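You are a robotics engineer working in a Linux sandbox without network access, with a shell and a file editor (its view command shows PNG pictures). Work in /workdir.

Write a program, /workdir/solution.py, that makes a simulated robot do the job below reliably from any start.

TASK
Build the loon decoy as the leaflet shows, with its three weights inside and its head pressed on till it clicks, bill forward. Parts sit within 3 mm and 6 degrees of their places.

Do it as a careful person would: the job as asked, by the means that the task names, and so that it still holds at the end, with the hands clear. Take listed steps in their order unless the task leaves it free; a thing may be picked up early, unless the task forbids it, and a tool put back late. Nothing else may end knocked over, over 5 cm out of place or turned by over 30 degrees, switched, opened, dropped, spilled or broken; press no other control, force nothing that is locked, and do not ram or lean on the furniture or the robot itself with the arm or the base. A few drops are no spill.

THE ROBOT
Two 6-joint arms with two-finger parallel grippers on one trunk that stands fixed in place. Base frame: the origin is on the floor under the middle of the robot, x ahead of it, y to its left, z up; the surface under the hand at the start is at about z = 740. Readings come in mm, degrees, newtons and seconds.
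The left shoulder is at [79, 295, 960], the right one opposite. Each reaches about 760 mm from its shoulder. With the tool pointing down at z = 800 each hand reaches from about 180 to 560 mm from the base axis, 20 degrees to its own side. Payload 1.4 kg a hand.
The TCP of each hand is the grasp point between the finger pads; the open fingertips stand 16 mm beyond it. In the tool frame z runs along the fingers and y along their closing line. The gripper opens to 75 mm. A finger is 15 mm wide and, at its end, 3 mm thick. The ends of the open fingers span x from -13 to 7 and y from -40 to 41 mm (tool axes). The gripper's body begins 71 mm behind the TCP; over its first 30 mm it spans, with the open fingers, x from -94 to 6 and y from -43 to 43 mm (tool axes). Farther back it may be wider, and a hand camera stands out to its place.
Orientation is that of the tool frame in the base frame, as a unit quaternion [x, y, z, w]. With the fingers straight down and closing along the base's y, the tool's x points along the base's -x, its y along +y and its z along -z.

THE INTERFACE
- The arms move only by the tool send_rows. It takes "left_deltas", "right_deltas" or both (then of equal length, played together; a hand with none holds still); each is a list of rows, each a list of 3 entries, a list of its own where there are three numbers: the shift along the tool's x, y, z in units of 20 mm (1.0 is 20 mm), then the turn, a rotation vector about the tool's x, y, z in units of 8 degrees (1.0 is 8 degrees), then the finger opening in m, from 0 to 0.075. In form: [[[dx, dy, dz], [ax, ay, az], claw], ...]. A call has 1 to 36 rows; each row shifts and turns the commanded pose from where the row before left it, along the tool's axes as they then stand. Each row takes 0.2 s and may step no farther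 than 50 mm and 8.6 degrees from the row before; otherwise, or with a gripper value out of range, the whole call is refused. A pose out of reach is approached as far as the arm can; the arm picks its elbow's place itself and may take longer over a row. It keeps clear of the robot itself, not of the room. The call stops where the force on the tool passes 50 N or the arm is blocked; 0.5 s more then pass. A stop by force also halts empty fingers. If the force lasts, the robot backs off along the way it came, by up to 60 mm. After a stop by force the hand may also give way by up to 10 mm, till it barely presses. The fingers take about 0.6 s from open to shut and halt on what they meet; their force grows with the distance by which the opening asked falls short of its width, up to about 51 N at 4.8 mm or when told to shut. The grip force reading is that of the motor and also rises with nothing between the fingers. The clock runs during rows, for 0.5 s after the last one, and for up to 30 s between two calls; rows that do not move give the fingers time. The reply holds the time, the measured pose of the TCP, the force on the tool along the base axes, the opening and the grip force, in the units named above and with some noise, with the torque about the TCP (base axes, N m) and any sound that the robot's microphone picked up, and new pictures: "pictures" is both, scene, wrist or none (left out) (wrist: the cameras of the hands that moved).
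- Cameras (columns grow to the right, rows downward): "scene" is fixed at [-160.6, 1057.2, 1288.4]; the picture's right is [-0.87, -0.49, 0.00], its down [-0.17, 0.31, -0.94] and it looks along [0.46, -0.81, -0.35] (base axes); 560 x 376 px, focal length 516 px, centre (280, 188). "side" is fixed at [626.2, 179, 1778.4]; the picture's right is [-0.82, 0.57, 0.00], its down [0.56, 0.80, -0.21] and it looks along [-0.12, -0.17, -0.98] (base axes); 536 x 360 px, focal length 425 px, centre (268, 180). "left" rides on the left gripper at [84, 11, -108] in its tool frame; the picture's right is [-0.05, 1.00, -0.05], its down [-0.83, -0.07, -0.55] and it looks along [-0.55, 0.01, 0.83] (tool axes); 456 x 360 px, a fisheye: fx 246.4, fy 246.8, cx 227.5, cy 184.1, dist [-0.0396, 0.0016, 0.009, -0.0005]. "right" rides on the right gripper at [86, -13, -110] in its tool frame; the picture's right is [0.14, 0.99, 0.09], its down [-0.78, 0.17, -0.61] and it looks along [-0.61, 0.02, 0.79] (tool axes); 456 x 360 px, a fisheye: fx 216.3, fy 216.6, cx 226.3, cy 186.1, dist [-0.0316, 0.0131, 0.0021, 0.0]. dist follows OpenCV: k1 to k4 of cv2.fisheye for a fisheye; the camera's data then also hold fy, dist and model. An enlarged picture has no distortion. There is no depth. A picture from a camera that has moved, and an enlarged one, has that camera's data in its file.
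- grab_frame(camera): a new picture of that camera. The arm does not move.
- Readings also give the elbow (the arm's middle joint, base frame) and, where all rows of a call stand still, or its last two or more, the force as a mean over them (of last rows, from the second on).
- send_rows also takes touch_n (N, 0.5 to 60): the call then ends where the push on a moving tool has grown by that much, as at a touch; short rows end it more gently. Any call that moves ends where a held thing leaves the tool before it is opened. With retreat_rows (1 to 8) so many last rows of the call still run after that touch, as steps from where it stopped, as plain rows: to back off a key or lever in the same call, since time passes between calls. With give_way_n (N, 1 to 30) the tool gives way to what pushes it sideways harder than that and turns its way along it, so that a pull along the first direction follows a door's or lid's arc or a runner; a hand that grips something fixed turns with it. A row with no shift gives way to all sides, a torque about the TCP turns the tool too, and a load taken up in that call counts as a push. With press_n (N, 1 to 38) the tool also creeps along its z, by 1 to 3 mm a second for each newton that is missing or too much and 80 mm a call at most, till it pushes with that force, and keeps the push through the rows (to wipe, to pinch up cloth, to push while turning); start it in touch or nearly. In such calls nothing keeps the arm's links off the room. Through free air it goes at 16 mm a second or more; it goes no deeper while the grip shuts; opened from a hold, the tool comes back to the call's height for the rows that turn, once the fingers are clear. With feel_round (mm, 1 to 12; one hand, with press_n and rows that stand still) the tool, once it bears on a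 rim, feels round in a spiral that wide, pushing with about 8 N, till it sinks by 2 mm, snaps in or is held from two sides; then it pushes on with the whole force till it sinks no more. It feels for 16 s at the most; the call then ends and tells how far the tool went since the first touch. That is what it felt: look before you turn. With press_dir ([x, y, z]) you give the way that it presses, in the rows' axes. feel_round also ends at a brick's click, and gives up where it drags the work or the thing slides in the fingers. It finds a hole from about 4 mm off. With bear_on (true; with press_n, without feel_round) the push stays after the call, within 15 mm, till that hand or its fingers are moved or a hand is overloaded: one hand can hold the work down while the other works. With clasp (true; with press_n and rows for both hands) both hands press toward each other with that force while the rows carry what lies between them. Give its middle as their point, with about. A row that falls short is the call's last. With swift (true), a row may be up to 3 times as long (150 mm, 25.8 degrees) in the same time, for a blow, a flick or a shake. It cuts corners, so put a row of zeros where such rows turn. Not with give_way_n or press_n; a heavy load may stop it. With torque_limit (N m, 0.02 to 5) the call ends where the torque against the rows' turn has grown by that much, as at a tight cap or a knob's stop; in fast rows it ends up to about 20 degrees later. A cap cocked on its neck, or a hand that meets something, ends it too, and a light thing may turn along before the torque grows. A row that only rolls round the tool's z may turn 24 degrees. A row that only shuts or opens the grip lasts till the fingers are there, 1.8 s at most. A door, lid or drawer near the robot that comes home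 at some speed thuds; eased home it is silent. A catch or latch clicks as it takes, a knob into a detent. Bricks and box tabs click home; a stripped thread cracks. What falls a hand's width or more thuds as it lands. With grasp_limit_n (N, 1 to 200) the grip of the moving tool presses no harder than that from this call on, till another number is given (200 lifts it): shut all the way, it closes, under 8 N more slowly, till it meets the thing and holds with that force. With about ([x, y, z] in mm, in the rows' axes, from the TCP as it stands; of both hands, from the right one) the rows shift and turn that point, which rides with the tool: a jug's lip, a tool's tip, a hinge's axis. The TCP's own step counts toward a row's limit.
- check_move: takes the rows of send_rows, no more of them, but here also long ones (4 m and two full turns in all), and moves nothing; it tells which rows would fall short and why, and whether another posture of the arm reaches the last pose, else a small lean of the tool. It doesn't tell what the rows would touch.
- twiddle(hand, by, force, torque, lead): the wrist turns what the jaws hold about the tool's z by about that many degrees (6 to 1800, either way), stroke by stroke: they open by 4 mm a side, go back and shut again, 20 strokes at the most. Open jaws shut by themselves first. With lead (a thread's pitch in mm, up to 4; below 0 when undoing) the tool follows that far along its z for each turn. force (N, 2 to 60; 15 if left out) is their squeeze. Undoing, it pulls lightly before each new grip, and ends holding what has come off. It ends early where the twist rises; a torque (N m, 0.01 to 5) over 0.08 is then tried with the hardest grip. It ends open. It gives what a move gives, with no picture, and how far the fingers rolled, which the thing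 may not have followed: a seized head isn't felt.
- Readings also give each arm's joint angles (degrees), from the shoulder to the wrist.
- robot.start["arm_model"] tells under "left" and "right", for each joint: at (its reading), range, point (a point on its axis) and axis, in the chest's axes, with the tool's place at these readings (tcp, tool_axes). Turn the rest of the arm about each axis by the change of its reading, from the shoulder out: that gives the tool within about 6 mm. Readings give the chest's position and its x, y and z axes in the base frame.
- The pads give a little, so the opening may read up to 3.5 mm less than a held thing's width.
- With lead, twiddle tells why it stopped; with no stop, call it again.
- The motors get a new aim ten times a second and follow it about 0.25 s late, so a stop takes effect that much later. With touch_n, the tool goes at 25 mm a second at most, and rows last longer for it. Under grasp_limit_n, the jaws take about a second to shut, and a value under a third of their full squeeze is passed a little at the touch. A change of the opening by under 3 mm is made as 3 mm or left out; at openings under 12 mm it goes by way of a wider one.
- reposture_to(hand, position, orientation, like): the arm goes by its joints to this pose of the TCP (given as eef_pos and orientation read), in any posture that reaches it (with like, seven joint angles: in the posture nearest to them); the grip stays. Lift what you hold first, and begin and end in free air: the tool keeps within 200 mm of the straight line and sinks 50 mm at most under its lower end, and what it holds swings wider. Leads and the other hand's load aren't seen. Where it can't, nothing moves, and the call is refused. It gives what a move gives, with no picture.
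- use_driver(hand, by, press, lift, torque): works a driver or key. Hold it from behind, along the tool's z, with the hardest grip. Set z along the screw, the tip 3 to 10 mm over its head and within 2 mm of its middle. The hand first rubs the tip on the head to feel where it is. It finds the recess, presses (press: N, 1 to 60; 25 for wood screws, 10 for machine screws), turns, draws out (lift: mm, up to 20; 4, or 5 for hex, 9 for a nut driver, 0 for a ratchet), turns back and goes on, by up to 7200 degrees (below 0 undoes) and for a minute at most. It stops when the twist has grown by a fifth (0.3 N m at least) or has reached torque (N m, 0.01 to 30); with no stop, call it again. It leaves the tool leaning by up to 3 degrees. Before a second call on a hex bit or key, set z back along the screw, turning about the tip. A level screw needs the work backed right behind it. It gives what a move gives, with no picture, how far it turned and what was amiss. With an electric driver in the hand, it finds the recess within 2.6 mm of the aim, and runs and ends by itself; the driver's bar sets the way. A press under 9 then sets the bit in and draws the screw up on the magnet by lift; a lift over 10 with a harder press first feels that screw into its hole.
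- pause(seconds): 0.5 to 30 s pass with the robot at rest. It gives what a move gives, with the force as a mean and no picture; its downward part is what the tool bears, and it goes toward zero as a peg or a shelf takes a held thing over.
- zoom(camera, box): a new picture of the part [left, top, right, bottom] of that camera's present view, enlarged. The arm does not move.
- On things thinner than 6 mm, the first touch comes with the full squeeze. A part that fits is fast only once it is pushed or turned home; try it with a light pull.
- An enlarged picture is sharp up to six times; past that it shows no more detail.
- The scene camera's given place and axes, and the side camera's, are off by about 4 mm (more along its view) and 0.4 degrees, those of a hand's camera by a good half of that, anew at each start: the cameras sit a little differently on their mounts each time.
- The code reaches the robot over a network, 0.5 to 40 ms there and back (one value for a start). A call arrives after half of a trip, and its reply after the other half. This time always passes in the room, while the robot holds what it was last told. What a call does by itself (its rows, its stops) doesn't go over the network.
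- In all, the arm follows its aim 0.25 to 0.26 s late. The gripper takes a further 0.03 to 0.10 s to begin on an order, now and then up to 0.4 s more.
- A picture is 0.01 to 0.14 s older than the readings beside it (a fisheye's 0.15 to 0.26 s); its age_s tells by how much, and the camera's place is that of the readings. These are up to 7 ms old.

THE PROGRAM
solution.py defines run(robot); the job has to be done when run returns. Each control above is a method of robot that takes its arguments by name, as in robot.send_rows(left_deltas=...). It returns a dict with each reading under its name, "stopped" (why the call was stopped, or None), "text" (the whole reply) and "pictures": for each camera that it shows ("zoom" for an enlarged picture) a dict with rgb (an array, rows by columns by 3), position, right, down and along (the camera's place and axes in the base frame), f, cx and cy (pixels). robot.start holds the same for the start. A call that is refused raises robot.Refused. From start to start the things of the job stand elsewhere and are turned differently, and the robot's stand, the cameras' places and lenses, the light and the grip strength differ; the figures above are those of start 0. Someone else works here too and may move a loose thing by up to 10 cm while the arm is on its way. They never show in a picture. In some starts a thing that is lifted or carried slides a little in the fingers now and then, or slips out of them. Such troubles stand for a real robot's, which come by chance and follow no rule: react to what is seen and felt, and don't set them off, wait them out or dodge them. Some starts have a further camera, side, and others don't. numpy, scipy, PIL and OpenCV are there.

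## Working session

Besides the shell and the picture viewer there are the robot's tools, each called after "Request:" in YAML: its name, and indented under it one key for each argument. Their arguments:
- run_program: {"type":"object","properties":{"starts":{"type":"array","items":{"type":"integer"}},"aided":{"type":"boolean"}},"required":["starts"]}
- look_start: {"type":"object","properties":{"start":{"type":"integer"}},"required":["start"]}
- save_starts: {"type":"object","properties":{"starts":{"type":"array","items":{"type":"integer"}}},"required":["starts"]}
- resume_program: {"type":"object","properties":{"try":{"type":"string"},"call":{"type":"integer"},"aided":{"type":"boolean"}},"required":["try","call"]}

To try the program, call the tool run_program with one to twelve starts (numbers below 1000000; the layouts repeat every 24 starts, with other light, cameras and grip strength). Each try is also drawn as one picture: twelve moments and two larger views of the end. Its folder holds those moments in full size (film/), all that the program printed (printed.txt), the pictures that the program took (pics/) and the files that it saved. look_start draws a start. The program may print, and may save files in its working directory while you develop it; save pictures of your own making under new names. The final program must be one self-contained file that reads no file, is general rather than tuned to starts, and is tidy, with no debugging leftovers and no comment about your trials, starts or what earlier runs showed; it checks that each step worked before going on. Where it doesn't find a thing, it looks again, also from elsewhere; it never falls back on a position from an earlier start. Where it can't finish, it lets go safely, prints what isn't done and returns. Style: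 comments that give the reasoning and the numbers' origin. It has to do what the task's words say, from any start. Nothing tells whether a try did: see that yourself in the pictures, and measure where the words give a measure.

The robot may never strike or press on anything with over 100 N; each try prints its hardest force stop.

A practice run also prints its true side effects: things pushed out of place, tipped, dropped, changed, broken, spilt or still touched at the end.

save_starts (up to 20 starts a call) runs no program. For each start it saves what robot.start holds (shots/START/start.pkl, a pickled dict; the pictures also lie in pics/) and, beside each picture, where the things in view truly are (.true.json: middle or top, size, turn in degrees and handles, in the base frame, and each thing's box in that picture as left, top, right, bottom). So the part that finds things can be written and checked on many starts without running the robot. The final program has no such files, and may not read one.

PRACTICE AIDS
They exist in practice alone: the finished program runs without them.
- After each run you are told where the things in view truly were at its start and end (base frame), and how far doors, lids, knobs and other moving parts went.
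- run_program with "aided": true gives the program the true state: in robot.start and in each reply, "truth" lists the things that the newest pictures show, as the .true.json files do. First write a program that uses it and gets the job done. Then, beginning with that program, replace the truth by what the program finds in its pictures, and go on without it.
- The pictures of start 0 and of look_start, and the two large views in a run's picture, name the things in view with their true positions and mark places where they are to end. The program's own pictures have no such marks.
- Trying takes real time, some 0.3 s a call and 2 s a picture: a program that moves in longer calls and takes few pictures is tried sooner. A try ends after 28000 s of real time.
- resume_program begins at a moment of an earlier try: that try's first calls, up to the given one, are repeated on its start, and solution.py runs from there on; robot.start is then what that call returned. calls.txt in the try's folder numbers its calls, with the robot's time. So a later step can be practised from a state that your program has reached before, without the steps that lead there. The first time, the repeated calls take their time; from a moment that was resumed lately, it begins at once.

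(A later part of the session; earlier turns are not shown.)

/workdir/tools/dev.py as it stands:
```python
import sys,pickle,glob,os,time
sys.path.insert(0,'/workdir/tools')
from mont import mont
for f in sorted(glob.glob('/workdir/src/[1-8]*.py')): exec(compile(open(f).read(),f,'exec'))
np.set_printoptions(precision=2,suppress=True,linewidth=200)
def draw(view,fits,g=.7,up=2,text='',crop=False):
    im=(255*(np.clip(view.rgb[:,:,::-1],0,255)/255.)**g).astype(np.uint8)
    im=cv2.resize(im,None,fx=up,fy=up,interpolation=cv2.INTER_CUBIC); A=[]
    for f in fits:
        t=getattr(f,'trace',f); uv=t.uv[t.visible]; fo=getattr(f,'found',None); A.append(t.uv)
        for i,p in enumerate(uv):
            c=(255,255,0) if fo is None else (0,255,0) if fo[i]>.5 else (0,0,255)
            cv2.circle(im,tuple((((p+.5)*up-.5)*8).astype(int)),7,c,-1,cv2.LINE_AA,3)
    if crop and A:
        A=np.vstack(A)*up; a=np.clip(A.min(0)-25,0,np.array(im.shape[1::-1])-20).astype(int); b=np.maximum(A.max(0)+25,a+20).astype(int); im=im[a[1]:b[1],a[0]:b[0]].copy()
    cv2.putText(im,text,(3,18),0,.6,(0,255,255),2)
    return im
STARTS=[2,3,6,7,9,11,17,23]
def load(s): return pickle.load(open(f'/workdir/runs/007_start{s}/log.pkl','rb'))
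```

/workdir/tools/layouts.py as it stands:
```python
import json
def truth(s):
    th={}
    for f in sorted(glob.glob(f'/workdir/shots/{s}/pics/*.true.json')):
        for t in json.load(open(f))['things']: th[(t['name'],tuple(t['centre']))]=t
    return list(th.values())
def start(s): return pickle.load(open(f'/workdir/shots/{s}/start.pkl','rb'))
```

```bash
cd /workdir && cat src/20_shapes.py src/30_vision.py
```

```text
# ---------------------------------------------------------------------------
# Shapes: convex solids, whose outlines show in a picture, and rims (edges on a face).
# ---------------------------------------------------------------------------
# How the inside of an edge looks against its outside.
DARK, CHECKED, PALE, SHADED, STEEL = range(5)


class Solid:
    """Its outline is known well enough to be traced only above the height known_from."""

    def __init__(self, points, tone, known_from=-np.inf):
        self.points, self.tone, self.known_from = np.asarray(points, float), tone, known_from
        self.traced = self.points[:, 2].max() > known_from
        self.planes = np.unique(ConvexHull(self.points).equations.round(4), axis=0)
        self.centre = (self.points.min(0) + self.points.max(0)) / 2
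        self.radius = norm(self.points - self.centre).max()

    def outline(self, eye):
        """Indices of the points on the outline seen from eye, clockwise in the picture."""
        ahead = unit(self.centre - eye)
        right = unit(np.cross(ahead, X if abs(ahead[0]) < 0.8 else Y))
        q = (self.points - eye) @ np.array([right, np.cross(ahead, right), ahead]).T
        flat = 1000 * q[:, :2] / np.maximum(q[:, 2:], 1)
        return cv2.convexHull(flat.astype(np.float32), returnPoints=False)[:, 0]

    def entry(self, eye, rays, grow):
        """Distance at which unit rays from eye enter the solid grown by some mm; inf on a miss."""
        out = np.full(len(rays), np.inf)
        near = norm(np.cross(rays, self.centre - eye)) < self.radius + grow
        if near.any():
            rate = rays[near] @ self.planes[:, :3].T
            t = (grow - self.planes @ np.r_[eye, 1]) / np.where(rate == 0, 1e-9, rate)
            first = np.where(rate < 0, t, 0).max(1)
            out[near] = np.where(first < np.where(rate >= 0, t, np.inf).min(1), first, np.inf)
        return out

    def distance(self, points):
        """About how far points lie outside the solid; below zero inside."""
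        return (points @ self.planes[:, :3].T + self.planes[:, 3]).max(-1)


class Rim:
    known_from = -np.inf

    def __init__(self, points, tone, normal=Z):
        self.points, self.tone, self.normal = np.asarray(points, float), tone, normal

    def outline(self, eye):
        """As Solid.outline; a rim seen at a grazing angle or from behind has none."""
        sight = unit(eye - self.points.mean(0))
        if dot(sight, self.normal) < 0.25:
            return np.zeros(0, int)
        winding = np.cross(self.points, np.roll(self.points, -1, 0)).sum(0)
        return np.arange(len(self.points))[::-1 if dot(winding, sight) > 0 else 1]


class Shape:
    """A thing's solids and rims; its true edges lie within tolerance mm of theirs."""

    def __init__(self, solids, rims=(), tolerance=0.45):
        self.solids, self.rims, self.tolerance = list(solids), list(rims), tolerance
        self.points = np.vstack([s.points for s in self.solids])
        self.centre = (self.points.min(0) + self.points.max(0)) / 2
        self.radius = norm(self.points - self.centre).max()

    def moved(self, T):
        return Shape([Solid(apply(T, s.points), s.tone, s.known_from) for s in self.solids],
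                     [Rim(apply(T, r.points), r.tone, unit(T[:3, :3] @ r.normal))
                      for r in self.rims])

    def __add__(self, other):
        return Shape(self.solids + other.solids, self.rims + other.rims, tolerance=0.8)


def circle(r, z, x=0.0, y=0.0, n=24):
    a = np.arange(n) * 2 * np.pi / n
    return np.c_[x + r * np.cos(a), y + r * np.sin(a), np.full(n, float(z))]


def lathe(profile, x=0.0, y=0.0, n=24):
    """Points of an upright turned body, from (radius, height) pairs."""
    return np.vstack([circle(r, z, x, y, n) for r, z in profile])


def oval(z, length, width, power, taper=0.0, n=48):
    """A superellipse with these half axes, narrower toward +x by taper."""
    c, s, _ = circle(1, 0, n=n).T
    x = np.sign(c) * np.abs(c) ** (2 / power)
    y = np.sign(s) * np.abs(s) ** (2 / power) * (1 - taper * x)
    return np.c_[length * x, width * y, np.full(n, float(z))]


def box(xs, ys, zs):
    return np.array(list(itertools.product(xs, ys, zs)), float)


# The kit's dimensions, measured from enlarged pictures of its parts. In each part's frame x runs
# aft and z up from the face on which it is to sit.
DECK = 41.0
WELLS = (-36.0, 2.0, 40.0)
WELL_DEPTH = 12.8
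NECK = -95.0


def make_hull():
    deck = oval(DECK, 134.9, 56.7, 2.34, 0.13)
    belly = [oval(z, a, b, 2.34, 0.13) for z, a, b in ((0, 95, 41), (12, 124, 52), (25, 133, 55))]
    small = [(4, DECK), (4, DECK + 15.8), (2.3, DECK + 17.8)]
    pegs = [lathe(small, x, y, 12) for x, y in
            ((-30, 36.6), (-30, -36.6), (35, 36.6), (35, -36.6), (87, 0), (112, 0))]
    pegs.append(lathe([(5.9, DECK), (5.9, DECK + 33.4), (3.6, DECK + 36)], NECK, 0, 16))
    body = Solid(np.vstack(belly + [deck]), PALE, DECK - 0.5)
    return Shape([body] + [Solid(peg, SHADED) for peg in pegs],
                 [Rim(circle(11.4, DECK, x), SHADED) for x in WELLS])


def make_wing(side):
    """side is the sign of y on the curved edge; the flat edge faces the hull's middle."""
    x, y = np.array([(-80.5, 3.1), (-80.5, 8.7), (-79, 13.7), (-74, 19.6), (-66, 26.4), (-55, 29.4),
                     (-40, 31.8), (-22, 32), (0, 31.1), (20, 28.7), (40, 25.2), (60, 18),
                     (72, 12.2), (81.7, 4.7), (81.7, 2.6), (70, 1.5), (50, 0), (-55, 0),
                     (-70, 1.2)]).T
    layers = [np.c_[x * long + aft, side * (y * wide - 16.5), np.full(len(x), z)]
              for z, long, aft, wide in ((0, 1, 0, 1), (14.3, 1, 0, 1), (19.9, 0.97, -0.2, 0.88),
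                                         (24.3, 0.85, -1.7, 0.56))]
    return Shape([Solid(np.vstack(layers), CHECKED)],
                 [Rim(circle(4.4, 24.1, hole, -2.9 * side), SHADED) for hole in (-44.9, 20.1)])


def make_back():
    layers = ((0, 68.8, 20.6), (20.2, 68.8, 20.6), (35, 59.7, 20.8), (41, 50.9, 17.9),
              (45.1, 37.6, 12))
    return Shape([Solid(np.vstack([oval(*layer, 6.5) for layer in layers]), CHECKED)])


def make_tail():
    sections = ((-36.8, 18.45, 0.9, 22.3), (-35.9, 19.35, 0, 23.2), (9.2, 19.35, 0, 18.8),
                (40.5, 6.2, 11.5, 19.8), (41.4, 5.3, 12.4, 18.9))
    points = [box([x], [a - w, w - a], [low + b, high - b])
              for x, w, low, high in sections for a, b in ((0, 0.9), (0.9, 0))]
    return Shape([Solid(np.vstack(points), DARK)],
                 [Rim(circle(4.45, 22.7, -23.2), SHADED), Rim(circle(4.45, 21.4, 1.8), SHADED)])


def make_head():
    a = np.radians(np.arange(-80, 81, 16))
    skull = lathe(zip(np.cos(a), np.sin(a)), n=20)[:, ::-1] * [33.4, 19, 19.7] + [-8.9, 0, 50.2]
    bill = lathe([(9.1, -34), (5.9, -60), (1.1, -86.7)], n=12)[:, ::-1] + [0, 0, 47.9]
    neck = lathe([(19.1, 0), (19.1, 20.3), (15.3, 48)], n=32)
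    return Shape([Solid(p, DARK) for p in (neck, skull, bill)], [Rim(circle(6.5, 0), SHADED, -Z)])


SHAPES = {
    "hull": make_hull(), "wing+": make_wing(1), "wing-": make_wing(-1), "back": make_back(),
    "tail": make_tail(), "head": make_head(),
    "weight": Shape([Solid(lathe([(8.5, 0), (11, 2.5), (11, 24.3), (8.5, 27)]), STEEL)],
                    [Rim(circle(8.5, 27), STEEL), Rim(circle(8.5, 0), STEEL, -Z)]),
    "collar": Shape([Solid(lathe([(22.6, 0), (22.6, 16)], n=36), STEEL)],
                    [Rim(circle(22.6, 16, n=36), PALE), Rim(circle(6.45, 16), SHADED)]),
    "dowel": Shape([Solid(lathe([(9.5, 0), (9.5, 48)]), DARK),
                    Solid(lathe([(4.5, 48), (4.5, 60)], n=12), PALE, np.inf)], tolerance=0.8),
}


# The robot's own stand in the base frame, with 8 mm to spare.
STAND = Shape([Solid(box((-200, 168), (-443, 443), (700, 868)), DARK)])

# Sections of the finger on the tool's +y side, from its tip: z, x from, x to, y from, y to.
FINGER = ((14.6, -3.9, 6.9, 0, 2.3), (1, -15.8, 7, 0, 4.3), (-23.6, -37.7, 7.5, 1.35, 9.9),
          (-52, -58, 9.8, 2, 25), (-62, -94, 9.8, 2, 27))


@functools.lru_cache(None)
def fingers(opening):
    """Both fingers in the tool's frame. Only their lower halves are known well enough to trace."""
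    solids = []
    for side in (1, -1):
        sections = [box((x0, x1), (opening / 2 + y0, opening / 2 + y1), [z]) * [1, side, 1]
                    for z, x0, x1, y0, y1 in FINGER]
        solids += [Solid(np.vstack(sections[i:i + 2]), DARK, -23.5) for i in range(4)]
    return Shape(solids + [Solid(box((-94, 6), (-50, 50), (-170, -60)), DARK, 0)])


def hand_points(opening):
    """Points on the hand and its camera, in the tool's frame, to keep clear of things."""
    table = np.array(FINGER)
    points = []
    for z in (16, 11, 6, 1, -5, -11, -17, -24, -33, -42, -52):
        _, x0, x1, y0, y1 = (np.interp(-z, -table[:, 0], column) for column in table.T)
        xs = np.linspace(x0, x1, int((x1 - x0) / 11) + 2)
        points.append(box(xs, opening / 2 + np.array([y0, y1]), [z]))
    points.append(box((-94, -76), opening / 2 + np.array([2, 25]), [-54]))
    points.append(box(np.linspace(-90, 6, 6), (10, 30, 50), [-66]))
    points.append(box([-90], (10, 30, 50), [-92]))
    points.append(box((78, 106), (0, 25), (-102, -130)))
    points.append([(43, 0, -50), (64, 0, -80)])  # the camera's line of sight
    points.append(box((-80, -44, -8), (0, 36), (-120, -190)))
    points = np.vstack(points)
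    return np.vstack([points, points * [1, -1, 1]])


# ---------------------------------------------------------------------------
# Fitting a shape to a picture. Poses here are in the camera's frame.
# ---------------------------------------------------------------------------
BORDER = 64  # pixels of padding round a map of slopes


class View:
    """A picture with its camera."""

    def __init__(self, picture):
        self.picture = picture
        self.rgb = cv2.GaussianBlur(np.asarray(picture["rgb"], np.float32), (0, 0), 0.7)
        self.size = np.array(self.rgb.shape[1::-1])
        axes = np.array([picture["right"], picture["down"], picture["along"]]).T
        self.pose = pose(rot(rotvec(axes)), picture["position"])
        self.f = np.array([picture["f"], picture.get("fy", picture["f"])])
        self.middle = np.array([picture["cx"], picture["cy"]])
        self.dist = picture["dist"] if picture.get("model") == "fisheye" else None
        self.slopes = functools.lru_cache(None)(self.find_slopes)

    def project(self, points):
        """Pixel indices (column, row) of points in the camera's frame."""
        if self.dist is None:
            return points[..., :2] / np.maximum(points[..., 2:], 1) * self.f + self.middle
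        angle = np.arctan2(norm(points[..., :2]), points[..., 2])
        bent = angle * np.polyval(np.r_[self.dist[::-1], 1], angle ** 2)
        return unit(points[..., :2]) * bent[..., None] * self.f + self.middle - 0.5

    def shows(self, points, margin=3):
        uv = self.project(points)
        inside = np.all((uv > margin) & (uv < self.size - 1 - margin), axis=-1)
        # A fisheye's corners are black beyond about 63 degrees off its axis.
        return inside & (unit(points)[..., 2] > 0.46)

    def scale(self, point):
        """Pixels per mm at a point in the camera's frame."""
        return self.f[0] / (max(point[2], 1) if self.dist is None else norm(point))

    def sample(self, image, points):
        """The values that an image of this view has at a grid of points."""
        return cv2.remap(image, self.project(points).astype(np.float32), None, cv2.INTER_LINEAR,
                         borderMode=cv2.BORDER_REPLICATE)

    def cover(self, others):
        """A mask of the pixels that shapes hide, given as (shape, pose), and of the corners."""
        rim = self.project(circle(1.9, 1, n=72))
        mask = cv2.fillPoly(np.ones(self.size[::-1], np.uint8), [rim.astype(np.int32)], 0)
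        for shape, T in others:
            for solid in shape.solids:
                loop = apply(T, solid.points[solid.outline(inv(T)[:3, 3])])
                loop = np.linspace(loop, np.roll(loop, -1, 0), 12, axis=1).reshape(-1, 3)
                if unit(loop)[:, 2].min() > -0.8 and loop[:, 2].max() > 0:
                    cv2.fillPoly(mask, [np.rint(self.project(loop)).astype(np.int32)], 1)
        return cv2.dilate(mask, np.ones((7, 7), np.uint8))

    def without(self, others):
        """This view with those shapes painted over in the colours round them."""
        rgb = cv2.inpaint(np.uint8(self.picture["rgb"]), self.cover(others), 3, cv2.INPAINT_TELEA)
        return View(dict(self.picture, rgb=rgb))

    def find_slopes(self, shrink, spots):
        """Relative colour gradients of the shrunk picture, as it is and without its light spots."""
        small = cv2.resize(self.rgb, None, fx=shrink, fy=shrink, interpolation=cv2.INTER_AREA)
        disc = cv2.getStructuringElement(cv2.MORPH_ELLIPSE, (spots, spots))
        both = []
        for image in (small, cv2.morphologyEx(small, cv2.MORPH_OPEN, disc)):
            image = cv2.GaussianBlur(image, (0, 0), 0.8)
            level = 3.2 * (cv2.dilate(image, np.ones((5, 5), np.uint8)) + 12)
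            both.append(np.stack([cv2.Sobel(image, -1, *d) / level for d in ((1, 0), (0, 1))], 2))
        return np.pad(both, [(0, 0)] + [(BORDER, BORDER)] * 2 + [(0, 0)] * 2)


class Trace:
    """Samples along those edges of a shape that should be visible, with their picture normals.

    others lists (shape, pose) of the things that may hide them or stand behind them.
    """

    def __init__(self, view, shape, T, others=(), pixels=3.0):
        eye = inv(T)[:3, 3]
        self.scale = view.scale(apply(T, shape.centre))
        self.spacing = pixels / self.scale
        lines = [s for s in shape.solids if s.traced] + shape.rims
        points, ahead, owner = [], [], []
        for k, line in enumerate(lines):
            loop = line.points[line.outline(eye)]
            if len(loop):
                loop = np.vstack([loop, loop[:1]])
                seen = unit(loop - eye) * norm(shape.centre - eye)
                run = np.r_[0, np.cumsum(norm(np.diff(seen, axis=0)))]
                at = np.arange(self.spacing / 2, run[-1], self.spacing)
                for store, where in ((points, at), (ahead, at + 0.02 * self.spacing)):
                    store.append(np.array([np.interp(where, run, c) for c in loop.T]).T)
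                owner += [k] * len(at)
        self.points, self.owner = np.vstack(points), np.array(owner, int)
        self.tone = np.array([line.tone for line in lines])[self.owner]
        seen = apply(T, self.points)
        self.uv = view.project(seen)
        along = unit(view.project(apply(T, np.vstack(ahead))) - self.uv)
        self.normal = np.c_[along[:, 1], -along[:, 0]]

        # An edge is of no use where it is hidden, or dark against something dark.
        rays, depth = unit(seen), norm(seen)
        self.visible = self.points[:, 2] > np.array([line.known_from for line in lines])[self.owner]
        for other, pose_, grow in [(shape, T, -0.1)] + [(s, P, 1.2) for s, P in others]:
            other_eye, other_rays = inv(pose_)[:3, 3], rays @ pose_[:3, :3]
            for solid in other.solids:
                test = self.owner != (lines.index(solid) if grow < 0 and solid.traced else -1)
                entry = np.full(len(rays), np.inf)
                entry[test] = solid.entry(other_eye, other_rays[test], grow)
                self.visible &= entry > depth - 2.5
                if solid.tone in (DARK, CHECKED):
                    self.visible &= np.isinf(entry) | (self.tone > CHECKED)
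            if grow < 0:
                self.whole = max(self.visible.sum(), 1)
        self.visible &= view.shows(seen)

    def responses(self, view, reach):
        """Edge contrast along each sample's normal, in half pixels out to +-reach."""
        offsets = np.arange(-2 * reach - 2, 2 * reach + 3) / 2
        at = (self.uv[:, None] + self.normal[:, None] * offsets[:, None]).astype(np.float32)
        ribbon = cv2.remap(view.rgb, at, None, cv2.INTER_LINEAR, borderMode=cv2.BORDER_REPLICATE)
        # White checks and stripes are under 9 mm long: wipe them out along the edge.
        for k in np.unique(self.owner[self.tone == CHECKED]):
            rows = self.owner == k
            size = int(10 / self.spacing) + 1
            ribbon[rows] = ndimage.grey_opening(ribbon[rows], size=(size, 1, 1), mode="wrap")
        change = ribbon[:, 4:] - ribbon[:, :-4]
        level = ndimage.maximum_filter1d(ribbon, 15, axis=1)[:, 2:-2] + 12
        response = np.zeros(change.shape[:2])
        for tone in np.unique(self.tone):
            response[self.tone == tone] = contrast((change / level)[self.tone == tone], tone)
        return offsets[2:-2], response


def contrast(change, tone):
    """Edge strength (1 is a clear edge) from the relative outward change of red, green, blue.

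    Dark parts stand out from wood and hull in red; the pale ones stand out from wood in blue.
    Steel mirrors its surroundings, so any change counts.
    """
    if tone == STEEL:
        return norm(change) / 0.2
    if tone in (DARK, CHECKED):
        return change[..., 0] / 0.25
    return change[..., 2] / (0.15 if tone == SHADED else -0.15)


class Fit:
    """A shape's pose from the edges within mm of T's, with a prior (mean, covariance of a step).

    support is the share of the visible edge that was found, shown the share of the whole edge
    that is visible, and weight the information that the picture gives about a step from pose.
    """

    def __init__(self, view, shape, T, prior, others, mm):
        mean, stiffness = prior[0], inv(prior[1])
        self.pose, self.support, self.shown, self.weight = T, 0.0, 0.0, np.zeros((6, 6))
        widest = np.clip(mm * view.scale(apply(T, shape.centre)), 4, 30)
        for reach in np.rint(np.geomspace(widest, 1.8, int(1.6 * np.log2(widest)))):
            trace = self.trace = Trace(view, shape, self.pose, others)
            use = trace.visible
            if use.sum() < 10:
                self.support, self.found = 0.0, np.zeros(use.sum())
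                return
            offset, strength = peaks(*trace.responses(view, reach))
            offset, strength = offset[use], np.clip(strength[use], 0, 1) ** 2
            points, uv, normal = trace.points[use], trace.uv[use], trace.normal[use]

            def across(P):
                return dot(view.project(apply(P, points)) - uv, normal)

            J = np.array([across(nudged(self.pose, 1e-4 * e, shape.centre))
                          for e in np.eye(6)]).T / 1e-4
            # Each sample pulls toward the edges near it; "near" shrinks from round to round.
            for sigma in np.geomspace(reach / 2, max(reach / 5, 0.5), 5):
                miss = offset - across(self.pose)[:, None]
                pull = strength * np.exp(-0.5 * (miss / sigma) ** 2)
                pull /= pull.sum(1, keepdims=True) + 0.15
                # Neighbouring samples err together, so each counts as good to 2 sigma only.
                self.weight = (J.T * pull.sum(1)) @ J / (2 * sigma) ** 2
                push = J.T @ dot(pull, miss) / (2 * sigma) ** 2
                push += stiffness @ step_between(self.pose, mean, shape.centre)
                step = np.linalg.solve(self.weight + stiffness, push)
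                self.pose = nudged(self.pose, step, shape.centre)
            miss = offset - across(self.pose)[:, None]
            close = np.abs(miss) < max(0.9, shape.tolerance * trace.scale)
            self.found = (np.clip(4 * strength, 0, 1) * close).max(1)
            self.support, self.shown = self.found.mean(), use.sum() / trace.whole


def peaks(offsets, response, count=4):
    """Places and heights of the highest local maxima of each row."""
    before, here, after = response[:, :-2], response[:, 1:-1], response[:, 2:]
    height = np.where((here > before) & (here >= after) & (here > 0), here, 0)
    place = offsets[1:-1] + 0.25 * np.clip(
        (after - before) / np.maximum(2 * here - before - after, 1e-6), -1, 1)
    best = np.argsort(-height, axis=1)[:, :count]
    return np.take_along_axis(place, best, 1), np.take_along_axis(height, best, 1)


def slide(view, shape, guesses, mm, others=()):
    """Slides each guessed pose up to mm across the picture to where its edges match best.

    Returns (score, pose) pairs, best first. The picture is shrunk so that the search is coarse.
    """
    centre = apply(guesses[0], shape.centre)
    scale = view.scale(centre)
    shrink = 1.5 ** min(0, round(np.log(np.clip(28 / shape.radius, 0.42, 1.3) / scale) / 0.4))
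    n = min(int(mm * scale * shrink) + 1, BORDER - 1)
    windows = sliding_window_view(view.slopes(shrink, int(10 * scale * shrink) | 1),
                                  (2 * n + 1, 2 * n + 1), axis=(1, 2))
    nearness = 1 - 0.05 * (np.mgrid[-n:n + 1, -n:n + 1] ** 2).sum(0) / n ** 2
    sideways = np.linalg.svd(centre[None])[2][1:]
    per_mm = view.project(centre + sideways) - view.project(centre)
    out = []
    for T in guesses:
        trace = Trace(view, shape, T, others, pixels=3 / shrink)
        score = np.zeros(nearness.shape)
        for tone in np.unique(trace.tone[trace.visible]):
            use = trace.visible & (trace.tone == tone)
            u, v = np.rint((trace.uv[use] + 0.5) * shrink - 0.5).astype(int).T + BORDER - n
            dx, dy = windows[int(tone == CHECKED), v, u].transpose(1, 0, 3, 4, 2)
            nx, ny = trace.normal[use].T.astype(np.float32)[:, :, None, None, None]
            across, along = contrast(dx * nx + dy * ny, tone), contrast(dy * nx - dx * ny, tone)
            score += np.clip(across - np.abs(along), 0, 1).sum(0)
        score *= nearness / max(trace.visible.sum(), 0.4 * trace.whole)
        row, column = np.unravel_index(score.argmax(), score.shape)
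        move = np.linalg.solve(per_mm.T, (np.array([column, row]) - n) / shrink) @ sideways
        out.append((score.max(), shift(move) @ T))
    return best_first(out)


def best_first(scored):
    return sorted(scored, key=lambda pair: -pair[0])
```

```bash
cd /workdir && cat tools/plan_test.py tools/ed.py && cat exp/devtail.py
```

```text
exec(open('/workdir/tools/dev.py').read()); exec(open('/workdir/tools/layouts.py').read())
class R: pass
def world(s):
    r=R(); r.start=start(s); W=World(r); tr=truth(s); W.estimate.x[W.table.slots]=tr[0]['foot_top_z'][0]; filled=np.zeros(GRID.shape[:2],bool)
    for t in tr:
        n=t['name'].split()[-1]; th=[x for x in W.things if x.kind.name.startswith(n) and not x.carrier]
        if th: th[0].put(W.table,shift([*t['centre'][:2],0])@turn(Z,t['yaw'])@th[0].kind.rests[0],1,1)
        elif n=='rung': filled|=norm(GRID[...,:2]-t['centre'][:2])<14
    filled|=GRID[...,0]<160
    W.clutter=CELL*(ndimage.distance_transform_edt(filled)-ndimage.distance_transform_edt(~filled)); return W
if __name__=='__main__':
  for s in map(int,sys.argv[1:]):
    W=world(s); out=f'{s:2d}'; t0=time.time()
    for kind,seat in STEPS:
        part=[t for t in W.things if t.kind is kind][0]; out+=' '+kind.name[:2]+':'
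        for i in range(5):
            p=Plan(W,part,shift(seat)); m=p.onward.min(); out+=f'<{m:.0f}>'*int(m>25)
            c=m>60 and plan_tow(W,part,shift(seat),0)
            if c: W.lay(W.decoy,c[2]@inv(c[1])@W.decoy.pose,1,1); out+='TOW,'; continue
            c=p.pick()
            if not c:
                c=p.shove(); t=(not c or c[0]>140) and plan_tow(W,part,shift(seat),90)
                if t: W.lay(W.decoy,t[2]@inv(t[1])@W.decoy.pose,1,1); out+=f'FREE[{c and round(c[0])}],'; continue
                if c: out+=f'[{c[0]:.0f}]'; c=c[1:]
                if not c: out+='STUCK'; break
                W.lay(part,c[3],1,1); out+=f'SHOVE{norm((c[2]-c[1])[:3,3]):.0f},'; continue
            arm,g,tool=c; part.put(arm,inv(g),1,1); ok,t2=p.place(arm); out+=f'{arm.side[0]}{degrees_between(tool[:3,2],-Z):.0f}'+(f'({p.cost:.0f})' if i==0 and p.cost>60 else '')
            if t2 is None: out+='NOPLACE'; break
            if ok: out+=f'>{degrees_between(t2[:3,2],-Z):.0f}'*(kind is HEAD); break
            W.lay(part,t2@part.local,1,1); out+=','
        W.decoy.shape+=part.shape.moved(shift(seat)); W.things.remove(part)
    print(out,f'{time.time()-t0:.0f}s',flush=True)
def sub(f,*pairs):
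    import glob
    p=glob.glob(f'/workdir/src/{f}*.py')[0] if f[0].isdigit() else '/workdir/'+f
    s=open(p).read()
    for a,b in zip(pairs[::2],pairs[1::2]):
        assert s.count(a)==1,(p,s.count(a),a[:80])
        s=s.replace(a,b)
    open(p,'w').write(s)


# ---- dev instrumentation (not part of the final program)
import pickle,time,traceback,os
np.set_printoptions(precision=1,suppress=True,linewidth=200)
_LOG=open('log.txt','w'); _N=[0]; _S=dict(view=None,fits=[],calls=0,job=None,truth={})
_print=print
def log(*a): _print(*a,file=_LOG,flush=True)
def _flush():
    v=_S['view']
    if v is None: return
    im=(255*(np.clip(np.float32(v.picture['rgb'])[:,:,::-1],0,255)/255.)**.75).astype(np.uint8); im=cv2.resize(im,None,fx=2,fy=2,interpolation=cv2.INTER_CUBIC)
    for f in dict(_S['fits']).values():
        for p,o in zip(f.trace.uv[f.trace.visible],f.found): cv2.circle(im,tuple((((p+.5)*2-.5)*8).astype(int)),8,(0,255,0) if o>.5 else (0,0,255),-1,cv2.LINE_AA,3)
    cv2.imwrite(f'k{_N[0]:03d}.jpg',im); _S.update(view=None,fits=[])
def _wrap(cls,name,before=None,after=None):
    f=getattr(cls,name)
    def g(self,*a,**k):
        if before: before(self,*a,**k)
        r=f(self,*a,**k)
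        if after: after(self,r,*a,**k)
        return r
    setattr(cls,name,g)
def _new(self,v,*a): _flush(); _N[0]+=1; _S['view']=v; v.n=_N[0]
_wrap(Arm,'look',after=_new); _wrap(Arm,'zoom',after=_new)
def _sg(self,r,world,arm,view,thing,mm=0,*a,**k):
    n='tips' if thing is world.fingertips else thing.kind.name
    if view is _S['view']: _S['fits'].append((id(thing),self))
    log(f'      k{view.n} {n} mm{mm}{"L" if len(a)>1 else ""} sup {self.support:.2f} sh {self.shown:.2f} sur {self.surprise:.1f}',self.step[:3],np.degrees(self.step[3:]))
_wrap(Sighting,'__init__',after=_sg)
def _p(T): return f'{T[:3,3].round()} yaw {np.degrees(np.arctan2(T[1,0],T[0,0])):.0f} tilt {degrees_between(T[:3,2],Z):.0f}'
def _at(): return f'[c{_S["calls"]} cpu{time.process_time():.0f}]'
_wrap(World,'identify',after=lambda s,r,arm,v,t,*a:r and log('    FOUND',t.kind.name,_p(t.pose)))
_wrap(World,'lose',before=lambda s,t:log('    LOSE',t.kind.name))
def _cl(s,r):
    im=np.repeat(np.uint8(255-120*(s.clutter>0))[...,None],3,2)
    for t in s.known():
        for p in ((apply(t.pose,t.shape.points)-GRID[0,0])/CELL).round().astype(int): cv2.circle(im,(int(p[1]),int(p[0])),0,(255,0,0))
    for t in _S['truth'].values():
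        if 'reel' in t['name']: p=((np.array(t['centre'])-GRID[0,0])/CELL).round().astype(int); cv2.circle(im,(int(p[1]),int(p[0])),1,(0,0,255))
    cv2.imwrite('clutter.png',im[::-1,::-1])
_wrap(World,'map_clutter',after=_cl)
_wrap(Job,'__init__',after=lambda s,r,*a:_S.update(job=s))
_wrap(Job,'advance',before=lambda s,k,seat:log('ADVANCE',k.name,_at()))
_wrap(Job,'look_over',before=lambda s,*a:log('  look_over',*a,_at()))
_wrap(Job,'pick',before=lambda s,p,arm,g,tool:log('  pick',arm.side,_p(p.pose),'| tool',_p(tool@DOWN),f'roll {np.degrees(tool[2,1]):.0f} pad',(g@PAD)[:3,3],f'slack {arm.solve(tool)[1]:.0f}',_at()),after=lambda s,r,*a:log('    width',s.arm.width))
_wrap(Job,'set_down',before=lambda s,tool:log('  set_down',_p(tool@s.held().local),'| tool',_p(tool@DOWN),_at()))
_wrap(Job,'put_back',before=lambda s:log('  put_back',_at()))
_wrap(Job,'shove',before=lambda s,p,arm,a,b,T:log('  shove',arm.side,_p(p.pose),'->',_p(T),'| tool',_p(a@DOWN),(b-a)[:3,3],_at()))
_wrap(Job,'insert',before=lambda s,p,seat,tool:log('  insert tool',_p(tool@DOWN),f'slack {s.arm.solve(tool)[1]:.0f}',_at()))
def _rc(s,r,T,*a):
    p=s.held(); log('    reach',r,(s.arm.pose-T)[:3,3],*(['in hull',(inv(s.decoy.pose)@p.pose)[:3,3]] if p and s.decoy.carrier else []),'F',s.arm.reply[s.arm.side+'_wrist_force'])
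_wrap(Job,'reach',after=_rc)
_wrap(Job,'press_home',before=lambda s:_S.update(pc=_S['calls']),after=lambda s,r:log('  PRESS',(inv(s.decoy.pose)@s.held().pose)[:3,3],[round(r[s.arm.side+'_wrist_force'][2]) if 'heard' not in r['text'] else '*%d'%r[s.arm.side+'_wrist_force'][2] for n,r,t in s.arm.robot.rec[_S['pc']-1:] if n!='zoom']))
_wrap(Job,'tow',before=lambda s,arm,a,b:log('  tow',arm.side,_p(s.decoy.pose),'->',_p(b@inv(a)@s.decoy.pose),'| tool',_p(a@DOWN),_at()))
_wrap(Job,'confirm',after=lambda s,r,p,seat:log('  SEATED',p.kind.name,(p.local-seat)[:3,3],_at()))
_wrap(Setback,'__init__',before=lambda s,*a:log('  SETBACK',*a,_at()))
_wrap(Stuck,'__init__',before=lambda s,*a:log('STUCK',*a,_at()))
class _Robot:
    def __init__(s,r): s.r=r; s.start={k:v for k,v in r.start.items() if k!='truth'}; s.Refused=r.Refused; s.rec=[]
    def __getattr__(s,n):
        def f(**k):
            r=getattr(s.r,n)(**k); _S['calls']+=1
            tr=r.pop('truth',None); s.rec.append((n,r,tr))
            for t in tr or []: _S['truth'][t['name'],tuple(t['centre'])]=t
            ex=[l for l in r['text'].split('\n') if not l.startswith(('left','right','chest','time_s')) and 'pic' not in l]
            if n=='send_rows' and ex: log('    !',' | '.join(ex)[:150].replace('the force on the tool changed by as much as was asked','touch').split('; the commanded')[0])
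            return r
        return f
_run=run
def print(*a): log('PRINT',*a) if 'again' not in a[0] else 0
def run(robot):
    R=_Robot(robot)
    for t in robot.start.get('truth',[]): _S['truth'][t['name'],tuple(t['centre'])]=t
    try: _run(R)
    except Exception: log('CRASH',traceback.format_exc()); _print('CRASH')
    _flush(); tr={}; j=_S['job']; pickle.dump((R.start,R.rec),open('rec.pkl','wb'))
    for c in ('scene','side'):
        if c not in robot.start['pictures'] or not j.decoy.carrier: continue
        v=View(robot.start['pictures'][c]); p=apply(inv(v.pose),j.decoy.pose[:3,3]+[0,0,55]); u=v.project(p); h=v.scale(p)*np.array([200,150])
        r=robot.zoom(camera=c,box=np.clip([u-h,u+h],0,v.size).ravel().tolist()); cv2.imwrite(f'end_{c}.jpg',r['pictures']['zoom']['rgb'][:,:,::-1])
        for t in r.get('truth',[]): tr[t['name'],tuple(t['centre'])]=t
    h=[t for t in tr.values() if 'hull' in t['name']]
    if h:
        H=inv(shift([*h[0]['centre'][:2],h[0]['foot_top_z'][0]])@turn(Z,h[0]['yaw']))
        log('TRUTH','; '.join(f"{t['name'].split()[-1][:4]} {apply(H,np.r_[t['centre'][:2],t['foot_top_z'][0]]).round().astype(int)} {(t['yaw']-h[0]['yaw']+180)%360-180:.0f}/{t.get('tilt')}" for t in tr.values() if t['name'].split()[-1] in('wing','weight','tail','back','collar','head')))
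        goal={'wing':[(15.6,38.7,40),(15.6,-38.7,40)],'weight':[(-36,0,28),(2,0,28),(40,0,28)],'back':[(2,0,40)],'tail':[(112.3,0,40)],'collar':[(-95,0,40)],'head':[(-127,0,56)]}; bad=[]; worst=0; n=0
        for t in tr.values():
            k=t['name'].split()[-1]
            if k in goal:
                e=norm(apply(H,np.r_[t['centre'][:2],t['foot_top_z'][0]])-np.array(goal[k])).min(); P={'weight':1e-3,'collar':1e-3,'back':180}.get(k,360); a=abs((t['yaw']-h[0]['yaw']+P/2)%P-P/2); tl=t.get('tilt') or 0; n+=1; worst=max(worst,e)
                if e>2.8 or a>5 or (min(tl,180-tl) if P<1 else tl)>5: bad.append(k)
        snap=any('snap' in r['text'] for _,r,_ in R.rec); v=f"JUDGE {'OK' if not bad and snap else 'FAIL'} {bad} n{n} worst {worst:.1f} snap {snap} done {j.done}"; log(v); _print(v)
    log('END done',j.done,_at(),'pics',_N[0])
```

```bash
cd /workdir && cat tools/helds.py tools/slides.py tools/at.py tools/dev.py; ls runs/*/helds.pkl; cat src/10_geom.py
```

```text
# helds.py RUN...: replays and saves each look at a held part (picture, pose in the camera before/after, fingers)
import sys,os,pickle,numpy as np,glob
for d in [sorted(glob.glob('/workdir/runs/*'+a))[-1] for a in sys.argv[1:]]:
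    G={}; exec(open(d+'/solution.py').read().split('# ---- dev instr')[0],G); inv=np.linalg.inv
    st,rec=pickle.load(open(d+'/rec.pkl','rb')); c=[0]; out=[]; n=[0]
    class R:
        start=st; Refused=StopIteration
        def __getattr__(s,n):
            def f(**k):
                m,r,t=rec[c[0]]; c[0]+=1; assert m==n; return r
            return f
    J=G['Job']; sh=J.sight_held; pk=J.pick
    def p2(s,*a): n[0]+=1; return pk(s,*a)
    def s2(s,view,*a):
        p=s.held(); out.append(dict(n=n[0],call=c[0],name=p.kind.name,pic=view.picture,pose=inv(s.arm.camera)@p.local,camera=s.arm.camera,width=s.arm.width,tool=s.arm.pose,truth=rec[c[0]-1][2])); return sh(s,view,*a)
    J.sight_held=s2; J.pick=p2; G['print']=lambda *a:0
    try: G['run'](R())
    except Exception as e: print('diverged',repr(e))
    pickle.dump(out,open(d+'/helds.pkl','wb'))
import pickle,glob,sys,numpy as np
from scipy.spatial.transform import Rotation as R
for d in sorted(sum((glob.glob('/workdir/runs/'+a) for a in sys.argv[1:]),[])):
    st,rec=pickle.load(open(d+'/rec.pkl','rb')); out=[]
    for s in ('left','right'):
        prev=None
        for i,(n,r,t) in enumerate(rec):
            if n=='zoom' or not t: continue
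            if r[s+'_grasp_force']<12 or r[s+'_grip_width']<15:
                if prev and r[s+'_grip_width']<15: out.append(f'{i+1}:{prev[0]} SLIP')
                prev=None; continue
            x=min(t,key=lambda x:np.linalg.norm(np.subtract(x['centre'],r[s+'_eef_pos']))+100*bool(prev and prev[0]!=x['name'].split()[-1]))
            M=R.from_quat(r[s+'_orientation']).as_matrix(); p=np.subtract(x['centre'],r[s+'_eef_pos'])@M; k=x['name'].split()[-1]
            if np.linalg.norm(p)>70: continue
            if prev and prev[0]==k and np.linalg.norm(p-prev[1])>3.2: out.append(f'{i+1}:{k}{np.round(p-prev[1]).astype(int)} t{prev[2]}>{x["tilt"]} m{np.linalg.norm(np.subtract(r[s+"_eef_pos"],prev[3])):.0f}')
            prev=(k,p,x['tilt'],r[s+'_eef_pos'])
    print(d[-11:],'; '.join(out))
# at(run,N): state of a recorded run after N calls, with its objects rebound to the present sources
import sys,os,pickle,glob,numpy as np
np.set_printoptions(precision=1,suppress=True,linewidth=200)
class Stop(BaseException): pass
def at(run,N,new=True):
    d=sorted(glob.glob(f'/workdir/runs/*{run}'))[-1]
    G={}; exec(open(d+'/solution.py').read().split('# ---- dev instr')[0],G)
    st,rec=pickle.load(open(d+'/rec.pkl','rb')); c=[0]; jobs=[]
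    class R:
        start=st; Refused=StopIteration
        def __getattr__(s,n):
            def f(**k):
                if c[0]>=N: raise Stop
                m,r,t=rec[c[0]]; c[0]+=1; assert m==n,(c,m,n); return r
            return f
    init=G['Job'].__init__
    def i2(s,*a): jobs.append(s); init(s,*a)
    G['Job'].__init__=i2; G['print']=lambda *a:0
    try: G['run'](R())
    except Stop: pass
    job=jobs[0]; del G['print']
    if new:
        exec(''.join(open(f).read() for f in sorted(glob.glob('/workdir/src/[1-9]*.py'))),G)
        w=job.world; kinds={k.name:k for k,_ in G['STEPS']}; kinds['hull']=G['HULL']
        for o in [job,w,w.table,w.estimate,w.fingertips]+w.things+w.arms+[a.chain for a in w.arms]+[v for _,_,v in w.overviews]: o.__class__=G[type(o).__name__]
        for t in w.things:
            t.kind=kinds[t.kind.name]
            if t is not w.decoy: t.shape=t.kind.shape
    return job,G,rec
def truth(rec,N):
    out={}
    for n,r,t in rec[:N]:
        for x in t or []: out[x['name'],tuple(x['centre'])]=x
    return out
import sys,pickle,glob,os,time
sys.path.insert(0,'/workdir/tools')
from mont import mont
for f in sorted(glob.glob('/workdir/src/[1-8]*.py')): exec(compile(open(f).read(),f,'exec'))
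np.set_printoptions(precision=2,suppress=True,linewidth=200)
def draw(view,fits,g=.7,up=2,text='',crop=False):
    im=(255*(np.clip(view.rgb[:,:,::-1],0,255)/255.)**g).astype(np.uint8)
    im=cv2.resize(im,None,fx=up,fy=up,interpolation=cv2.INTER_CUBIC); A=[]
    for f in fits:
        t=getattr(f,'trace',f); uv=t.uv[t.visible]; fo=getattr(f,'found',None); A.append(t.uv)
        for i,p in enumerate(uv):
            c=(255,255,0) if fo is None else (0,255,0) if fo[i]>.5 else (0,0,255)
            cv2.circle(im,tuple((((p+.5)*up-.5)*8).astype(int)),7,c,-1,cv2.LINE_AA,3)
    if crop and A:
        A=np.vstack(A)*up; a=np.clip(A.min(0)-25,0,np.array(im.shape[1::-1])-20).astype(int); b=np.maximum(A.max(0)+25,a+20).astype(int); im=im[a[1]:b[1],a[0]:b[0]].copy()
    cv2.putText(im,text,(3,18),0,.6,(0,255,255),2)
    return im
STARTS=[2,3,6,7,9,11,17,23]
def load(s): return pickle.load(open(f'/workdir/runs/007_start{s}/log.pkl','rb'))
runs/016_start8/helds.pkl
runs/017_start1/helds.pkl
runs/017_start2/helds.pkl
runs/017_start20/helds.pkl
runs/017_start4/helds.pkl
runs/019_start0/helds.pkl
runs/020_start14/helds.pkl
runs/020_start9/helds.pkl
runs/022_start10/helds.pkl
runs/022_start12/helds.pkl
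runs/022_start3/helds.pkl
runs/022_start5/helds.pkl
runs/022_start6/helds.pkl
runs/022_start7/helds.pkl
import functools
import itertools

import cv2
import numpy as np
from numpy.lib.stride_tricks import sliding_window_view
from scipy import ndimage
from scipy.spatial import ConvexHull
from scipy.spatial.transform import Rotation

# ---------------------------------------------------------------------------
# Geometry. Lengths are in mm; a pose is a 4 x 4 matrix.
# ---------------------------------------------------------------------------
X, Y, Z = np.eye(3)
inv = np.linalg.inv


def norm(v):
    return np.linalg.norm(v, axis=-1)


def unit(v):
    v = np.asarray(v, float)
    return v / np.maximum(norm(v), 1e-12)[..., None]


def dot(a, b):
    return np.sum(a * b, axis=-1)


def rot(vector):
    return Rotation.from_rotvec(vector).as_matrix()


def rotvec(R):
    return Rotation.from_matrix(R).as_rotvec()


def pose(R=np.eye(3), p=(0, 0, 0)):
    """A pose, or a stack of poses, from rotations and positions."""
    R, p = np.asarray(R, float), np.asarray(p, float)
    T = np.zeros(np.broadcast_shapes(R.shape[:-2], p.shape[:-1]) + (4, 4))
    T[..., :3, :3], T[..., :3, 3], T[..., 3, 3] = R, p, 1
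    return T


def turn(axis, degrees):
    return pose(rot(np.multiply.outer(np.radians(degrees), axis)))


def shift(p):
    return pose(p=p)


def apply(T, points):
    return points @ T[:3, :3].T + T[:3, 3]


def spin(v, axis, angle):
    """Vectors v turned about a unit axis by angles in radians."""
    c, s = np.cos(angle)[..., None], np.sin(angle)[..., None]
    return v * c + np.cross(axis, v) * s + axis * dot(axis, v)[..., None] * (1 - c)


def angle_about(axis, a, b):
    return np.arctan2(dot(axis, np.cross(a, b)), dot(a, b) - dot(a, axis) * dot(b, axis))


def degrees_between(a, b):
    return np.degrees(np.arccos(np.clip(dot(unit(a), unit(b)), -1, 1)))


def nudged(T, step, pivot):
    """T after a step (shift, rotation vector) given in T's own axes about a pivot of its own."""
    R = rot(step[3:])
    return T @ pose(R, step[:3] + pivot - R @ pivot)


def step_between(A, B, pivot):
    """The step that nudged() needs to get from A to B."""
    M = inv(A) @ B
    return np.r_[apply(M, pivot) - pivot, rotvec(M[:3, :3])]


def between(A, B, share):
    """The pose, or poses, at this share of the straight way from A to B."""
    way, swing = (B - A)[:3, 3], rotvec(A[:3, :3].T @ B[:3, :3])
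    return pose(A[:3, :3] @ rot(np.multiply.outer(share, swing)),
                A[:3, 3] + np.multiply.outer(share, way))


def sigmas_of(mm, degrees):
    return np.r_[np.broadcast_to(mm, 3), np.broadcast_to(degrees, 3)]


def spread(mm, degrees, axes=np.eye(3)):
    """Covariance of a step, from standard deviations along and about the columns of axes."""
    both = np.kron(np.eye(2), axes)
    return both @ np.diag(sigmas_of(mm, np.radians(degrees)) ** 2) @ both.T
```

```bash
cd /workdir && for r in 022_start5 022_start6; do awk '/ADVANCE back/{p=1} /SEATED back/{p=0} p' runs/$r/log.txt | grep -E "back|reach|width" | head -34 | cut -c1-130; echo; done
```

```text
ADVANCE back [c385 cpu51]
      k114 back mm0 sup 0.86 sh 1.00 sur 3.1 [1.9 0.3 4.4] [-0.5 -0.7 -0. ]
      k115 back mm0 sup 0.84 sh 1.00 sur 2.1 [0.2 0.2 2.3] [-0.2 -0.1 -0.1]
    reach True [0.9 0.5 1. ] F [0.5, -0.7, 0.2]
      k116 back mm0 sup 0.87 sh 0.80 sur 1.2 [-1.9  0.3 -0.2] [ 1.7 -0.2 -0.1]
    width 40.5
      k117 back mm0 sup 0.94 sh 0.31 sur 0.4 [-0.1  0.   0. ] [-0.2  0.   0.2]
      k118 back mm0 sup 0.76 sh 0.32 sur 0.6 [-0.1  0.2  0. ] [ 0.  -0.  -0.4]
      k118 back mm20 sup 0.76 sh 0.32 sur 0.6 [-0.   0.2 -0. ] [ 0.  -0.  -0.3]
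      k118 back mm20L sup 0.56 sh 0.35 sur 2.7 [13.8 -0.3  7.8] [ 0.1 36.2 -0.2]
      k119 back mm0 sup 0.73 sh 0.32 sur 0.5 [-0.2  0.1  0.1] [-0.  -0.1 -0.3]
      k119 back mm20 sup 0.73 sh 0.32 sur 0.4 [-0.2  0.1 -0. ] [-0.1 -0.2 -0.2]
      k119 back mm20L sup 0.94 sh 0.35 sur 2.3 [-5.  -2.6  1.1] [ 1.3 -2.2  3.7]
      k120 back mm0 sup 0.78 sh 0.26 sur 3.2 [-4.  -0.3  2.5] [-0.1  0.  -0.4]
      k120 back mm20 sup 0.60 sh 0.33 sur 0.9 [ 0.6 -0.2  0.6] [-0.6  1.1 -0.1]
      k120 back mm20L sup 0.92 sh 0.23 sur 1.1 [-4.6 -0.2  5.2] [-0.2  3.1 -1. ]
    reach False [-2.7 -1.2 26. ] in hull [ 4.4 -2.2 71.7] F [-3.1, -2.5, 0.5]
      k121 back mm0 sup 0.59 sh 0.30 sur 0.8 [0.3 0.  0.8] [-0.6  1.4 -0.5]
      k121 back mm20 sup 0.56 sh 0.31 sur 0.5 [-0.   0.1  0.7] [-0.2  1.  -0.3]
      k121 back mm20L sup 0.81 sh 0.29 sur 1.0 [-6.6 -0.2  0.5] [-1.  -4.4 -1.2]
      k122 back mm0 sup 0.59 sh 0.28 sur 0.6 [0.2 0.2 0.3] [-0.4  0.5 -0.7]
      k122 back mm20 sup 0.62 sh 0.28 sur 0.7 [-0.2  0.2  0.6] [-0.4  0.7 -0.7]
      k122 back mm20L sup 0.86 sh 0.30 sur 1.4 [11.6 -0.1  4.6] [ 1.1 15.1  1.1]
      k123 back mm0 sup 0.41 sh 0.33 sur 0.9 [ 0.7  0.4 -0.2] [-0.  -0.1 -1. ]
      k123 back mm20 sup 0.40 sh 0.33 sur 1.1 [ 0.8  0.2 -0.6] [-0.2  0.2 -1.1]
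      k123 back mm20L sup 0.51 sh 0.35 sur 0.5 [ 0.8 -0.3 -2.3] [ 0.8  3.6 -0.7]
  put_back [c450 cpu55]
    reach False [ 1.2  1.4 16.2] in hull [-132.6 -174.6   27.3] F [1.9, 1.8, 4.0]
    LOSE back
  SETBACK the back isn't properly in the fingers [c458 cpu56]
ADVANCE back [c459 cpu56]
      k125 back mm6 sup 1.00 sh 1.00 sur 2.2 [0.4 0.9 5. ] [ 0.2 -0.7  0.3]
      k125 back mm6 sup 1.00 sh 1.00 sur 2.2 [0.2 0.7 5. ] [ 0.2 -0.6  1.9]
      k125 back mm6 sup 0.44 sh 1.00 sur 2.7 [ 0.5 -6.6 -0.2] [0.4 2.  1.3]

ADVANCE back [c282 cpu40]
      k86 back mm0 sup 0.99 sh 1.00 sur 1.9 [2.7 0.4 2.5] [-0.4 -0.1  0.4]
      k87 back mm0 sup 1.00 sh 1.00 sur 1.2 [ 0.4  0.5 -0.8] [0.3 0.3 0.1]
    reach True [-0.1 -0.1  0.7] F [-6.7, -2.4, 1.1]
      k88 back mm0 sup 0.87 sh 0.82 sur 1.5 [-0.3 -2.   0.9] [ 5.  -4.3 -1.1]
    width 41.5
      k89 back mm0 sup 0.66 sh 0.52 sur 0.9 [ 0.9  0.3 -0.4] [-0.2  0.   0.4]
      k89 back mm20 sup 0.65 sh 0.53 sur 1.0 [ 1.   0.4 -0.3] [-0.3 -0.   0.4]
      k89 back mm20L sup 0.86 sh 0.55 sur 1.8 [ -0.3  -0.  -12.4] [-1.7 12.6  0.2]
      k90 back mm0 sup 0.68 sh 0.53 sur 2.3 [ 1.2  1.  -0.9] [-0.7  0.2  1.2]
      k90 back mm15 sup 0.63 sh 0.52 sur 1.9 [ 1.3  0.5 -0.5] [-1.2 -0.4  0.6]
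      k90 back mm15L sup 0.76 sh 0.55 sur 1.9 [ -0.5   0.4 -12.1] [-1.4 12.4  0.8]
      k91 back mm0 sup 0.76 sh 0.57 sur 0.8 [-0.   0.1  0.1] [0.8 0.6 0.2]
      k91 back mm20 sup 0.83 sh 0.57 sur 0.8 [-0.1 -0.   0.1] [0.8 0.7 0. ]
    reach False [7.7 2.6 8.5] in hull [-5.9  6.2 55.7] F [-2.9, -3.6, 14.7]
      k92 back mm0 sup 0.65 sh 0.32 sur 1.9 [0.  0.5 0.1] [-0.4 -0.  -0.5]
      k92 back mm20 sup 0.56 sh 0.32 sur 1.7 [-0.2  0.4 -0.1] [-0.4  0.  -0.5]
      k92 back mm20L sup 0.59 sh 0.33 sur 1.5 [-12.1   0.7   1.4] [ -0.4 -18.1   2.3]
      k93 back mm0 sup 0.57 sh 0.30 sur 3.2 [-3.3  0.8  1.2] [0.6 0.3 0.5]
      k93 back mm15 sup 0.68 sh 0.32 sur 4.2 [1.3 0.9 0.7] [-0.2 -0.2 -1.2]
      k93 back mm15L sup 0.64 sh 0.32 sur 0.9 [1.6 1.3 2.3] [-0.5 -2.9 -0.7]
      k94 back mm0 sup 0.51 sh 0.58 sur 1.4 [ 1.6 -0.1  0. ] [0.2 1.6 0.2]
      k94 back mm20 sup 0.50 sh 0.56 sur 1.3 [ 1.8 -0.   0.1] [-0.1  1.3  0.1]
      k94 back mm20L sup 0.56 sh 0.52 sur 1.7 [-3.6  1.4 -3.3] [ -0.9 -12.9  -2. ]
      k95 back mm0 sup 0.57 sh 0.40 sur 1.6 [-1.5 -0.1  0.1] [0.3 0.2 0.7]
      k95 back mm15 sup 0.57 sh 0.46 sur 1.6 [-1.  -0.4  0.5] [0.4 0.9 0.5]
      k95 back mm15L sup 0.45 sh 0.47 sur 3.1 [-3.3 -0.3 -1.2] [  6.1 -10.   -3.4]
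      k96 back mm0 sup 0.82 sh 0.56 sur 0.4 [ 0.2  0.  -0.2] [0.  0.1 0.2]
    reach False [6.2 2.8 8.3] in hull [-4.5  5.1 55.2] F [-2.3, -2.4, 10.3]
      k97 back mm0 sup 0.61 sh 0.27 sur 0.5 [ 0.2 -0.  -0.2] [ 0.  -0.   0.2]
      k97 back mm20 sup 0.67 sh 0.27 sur 0.7 [ 0.2  0.1 -0.3] [0.  0.1 0.2]
      k97 back mm20L sup 0.85 sh 0.31 sur 1.3 [-5.5  2.1  3.8] [-2.7 -1.2 -0.5]
      k98 back mm0 sup 0.60 sh 0.29 sur 3.5 [-2.3  0.5  1.1] [0.3 0.9 0.4]
      k98 back mm15 sup 0.56 sh 0.28 sur 3.4 [-1.9  0.5  1.1] [0.2 0.8 0.4]
```

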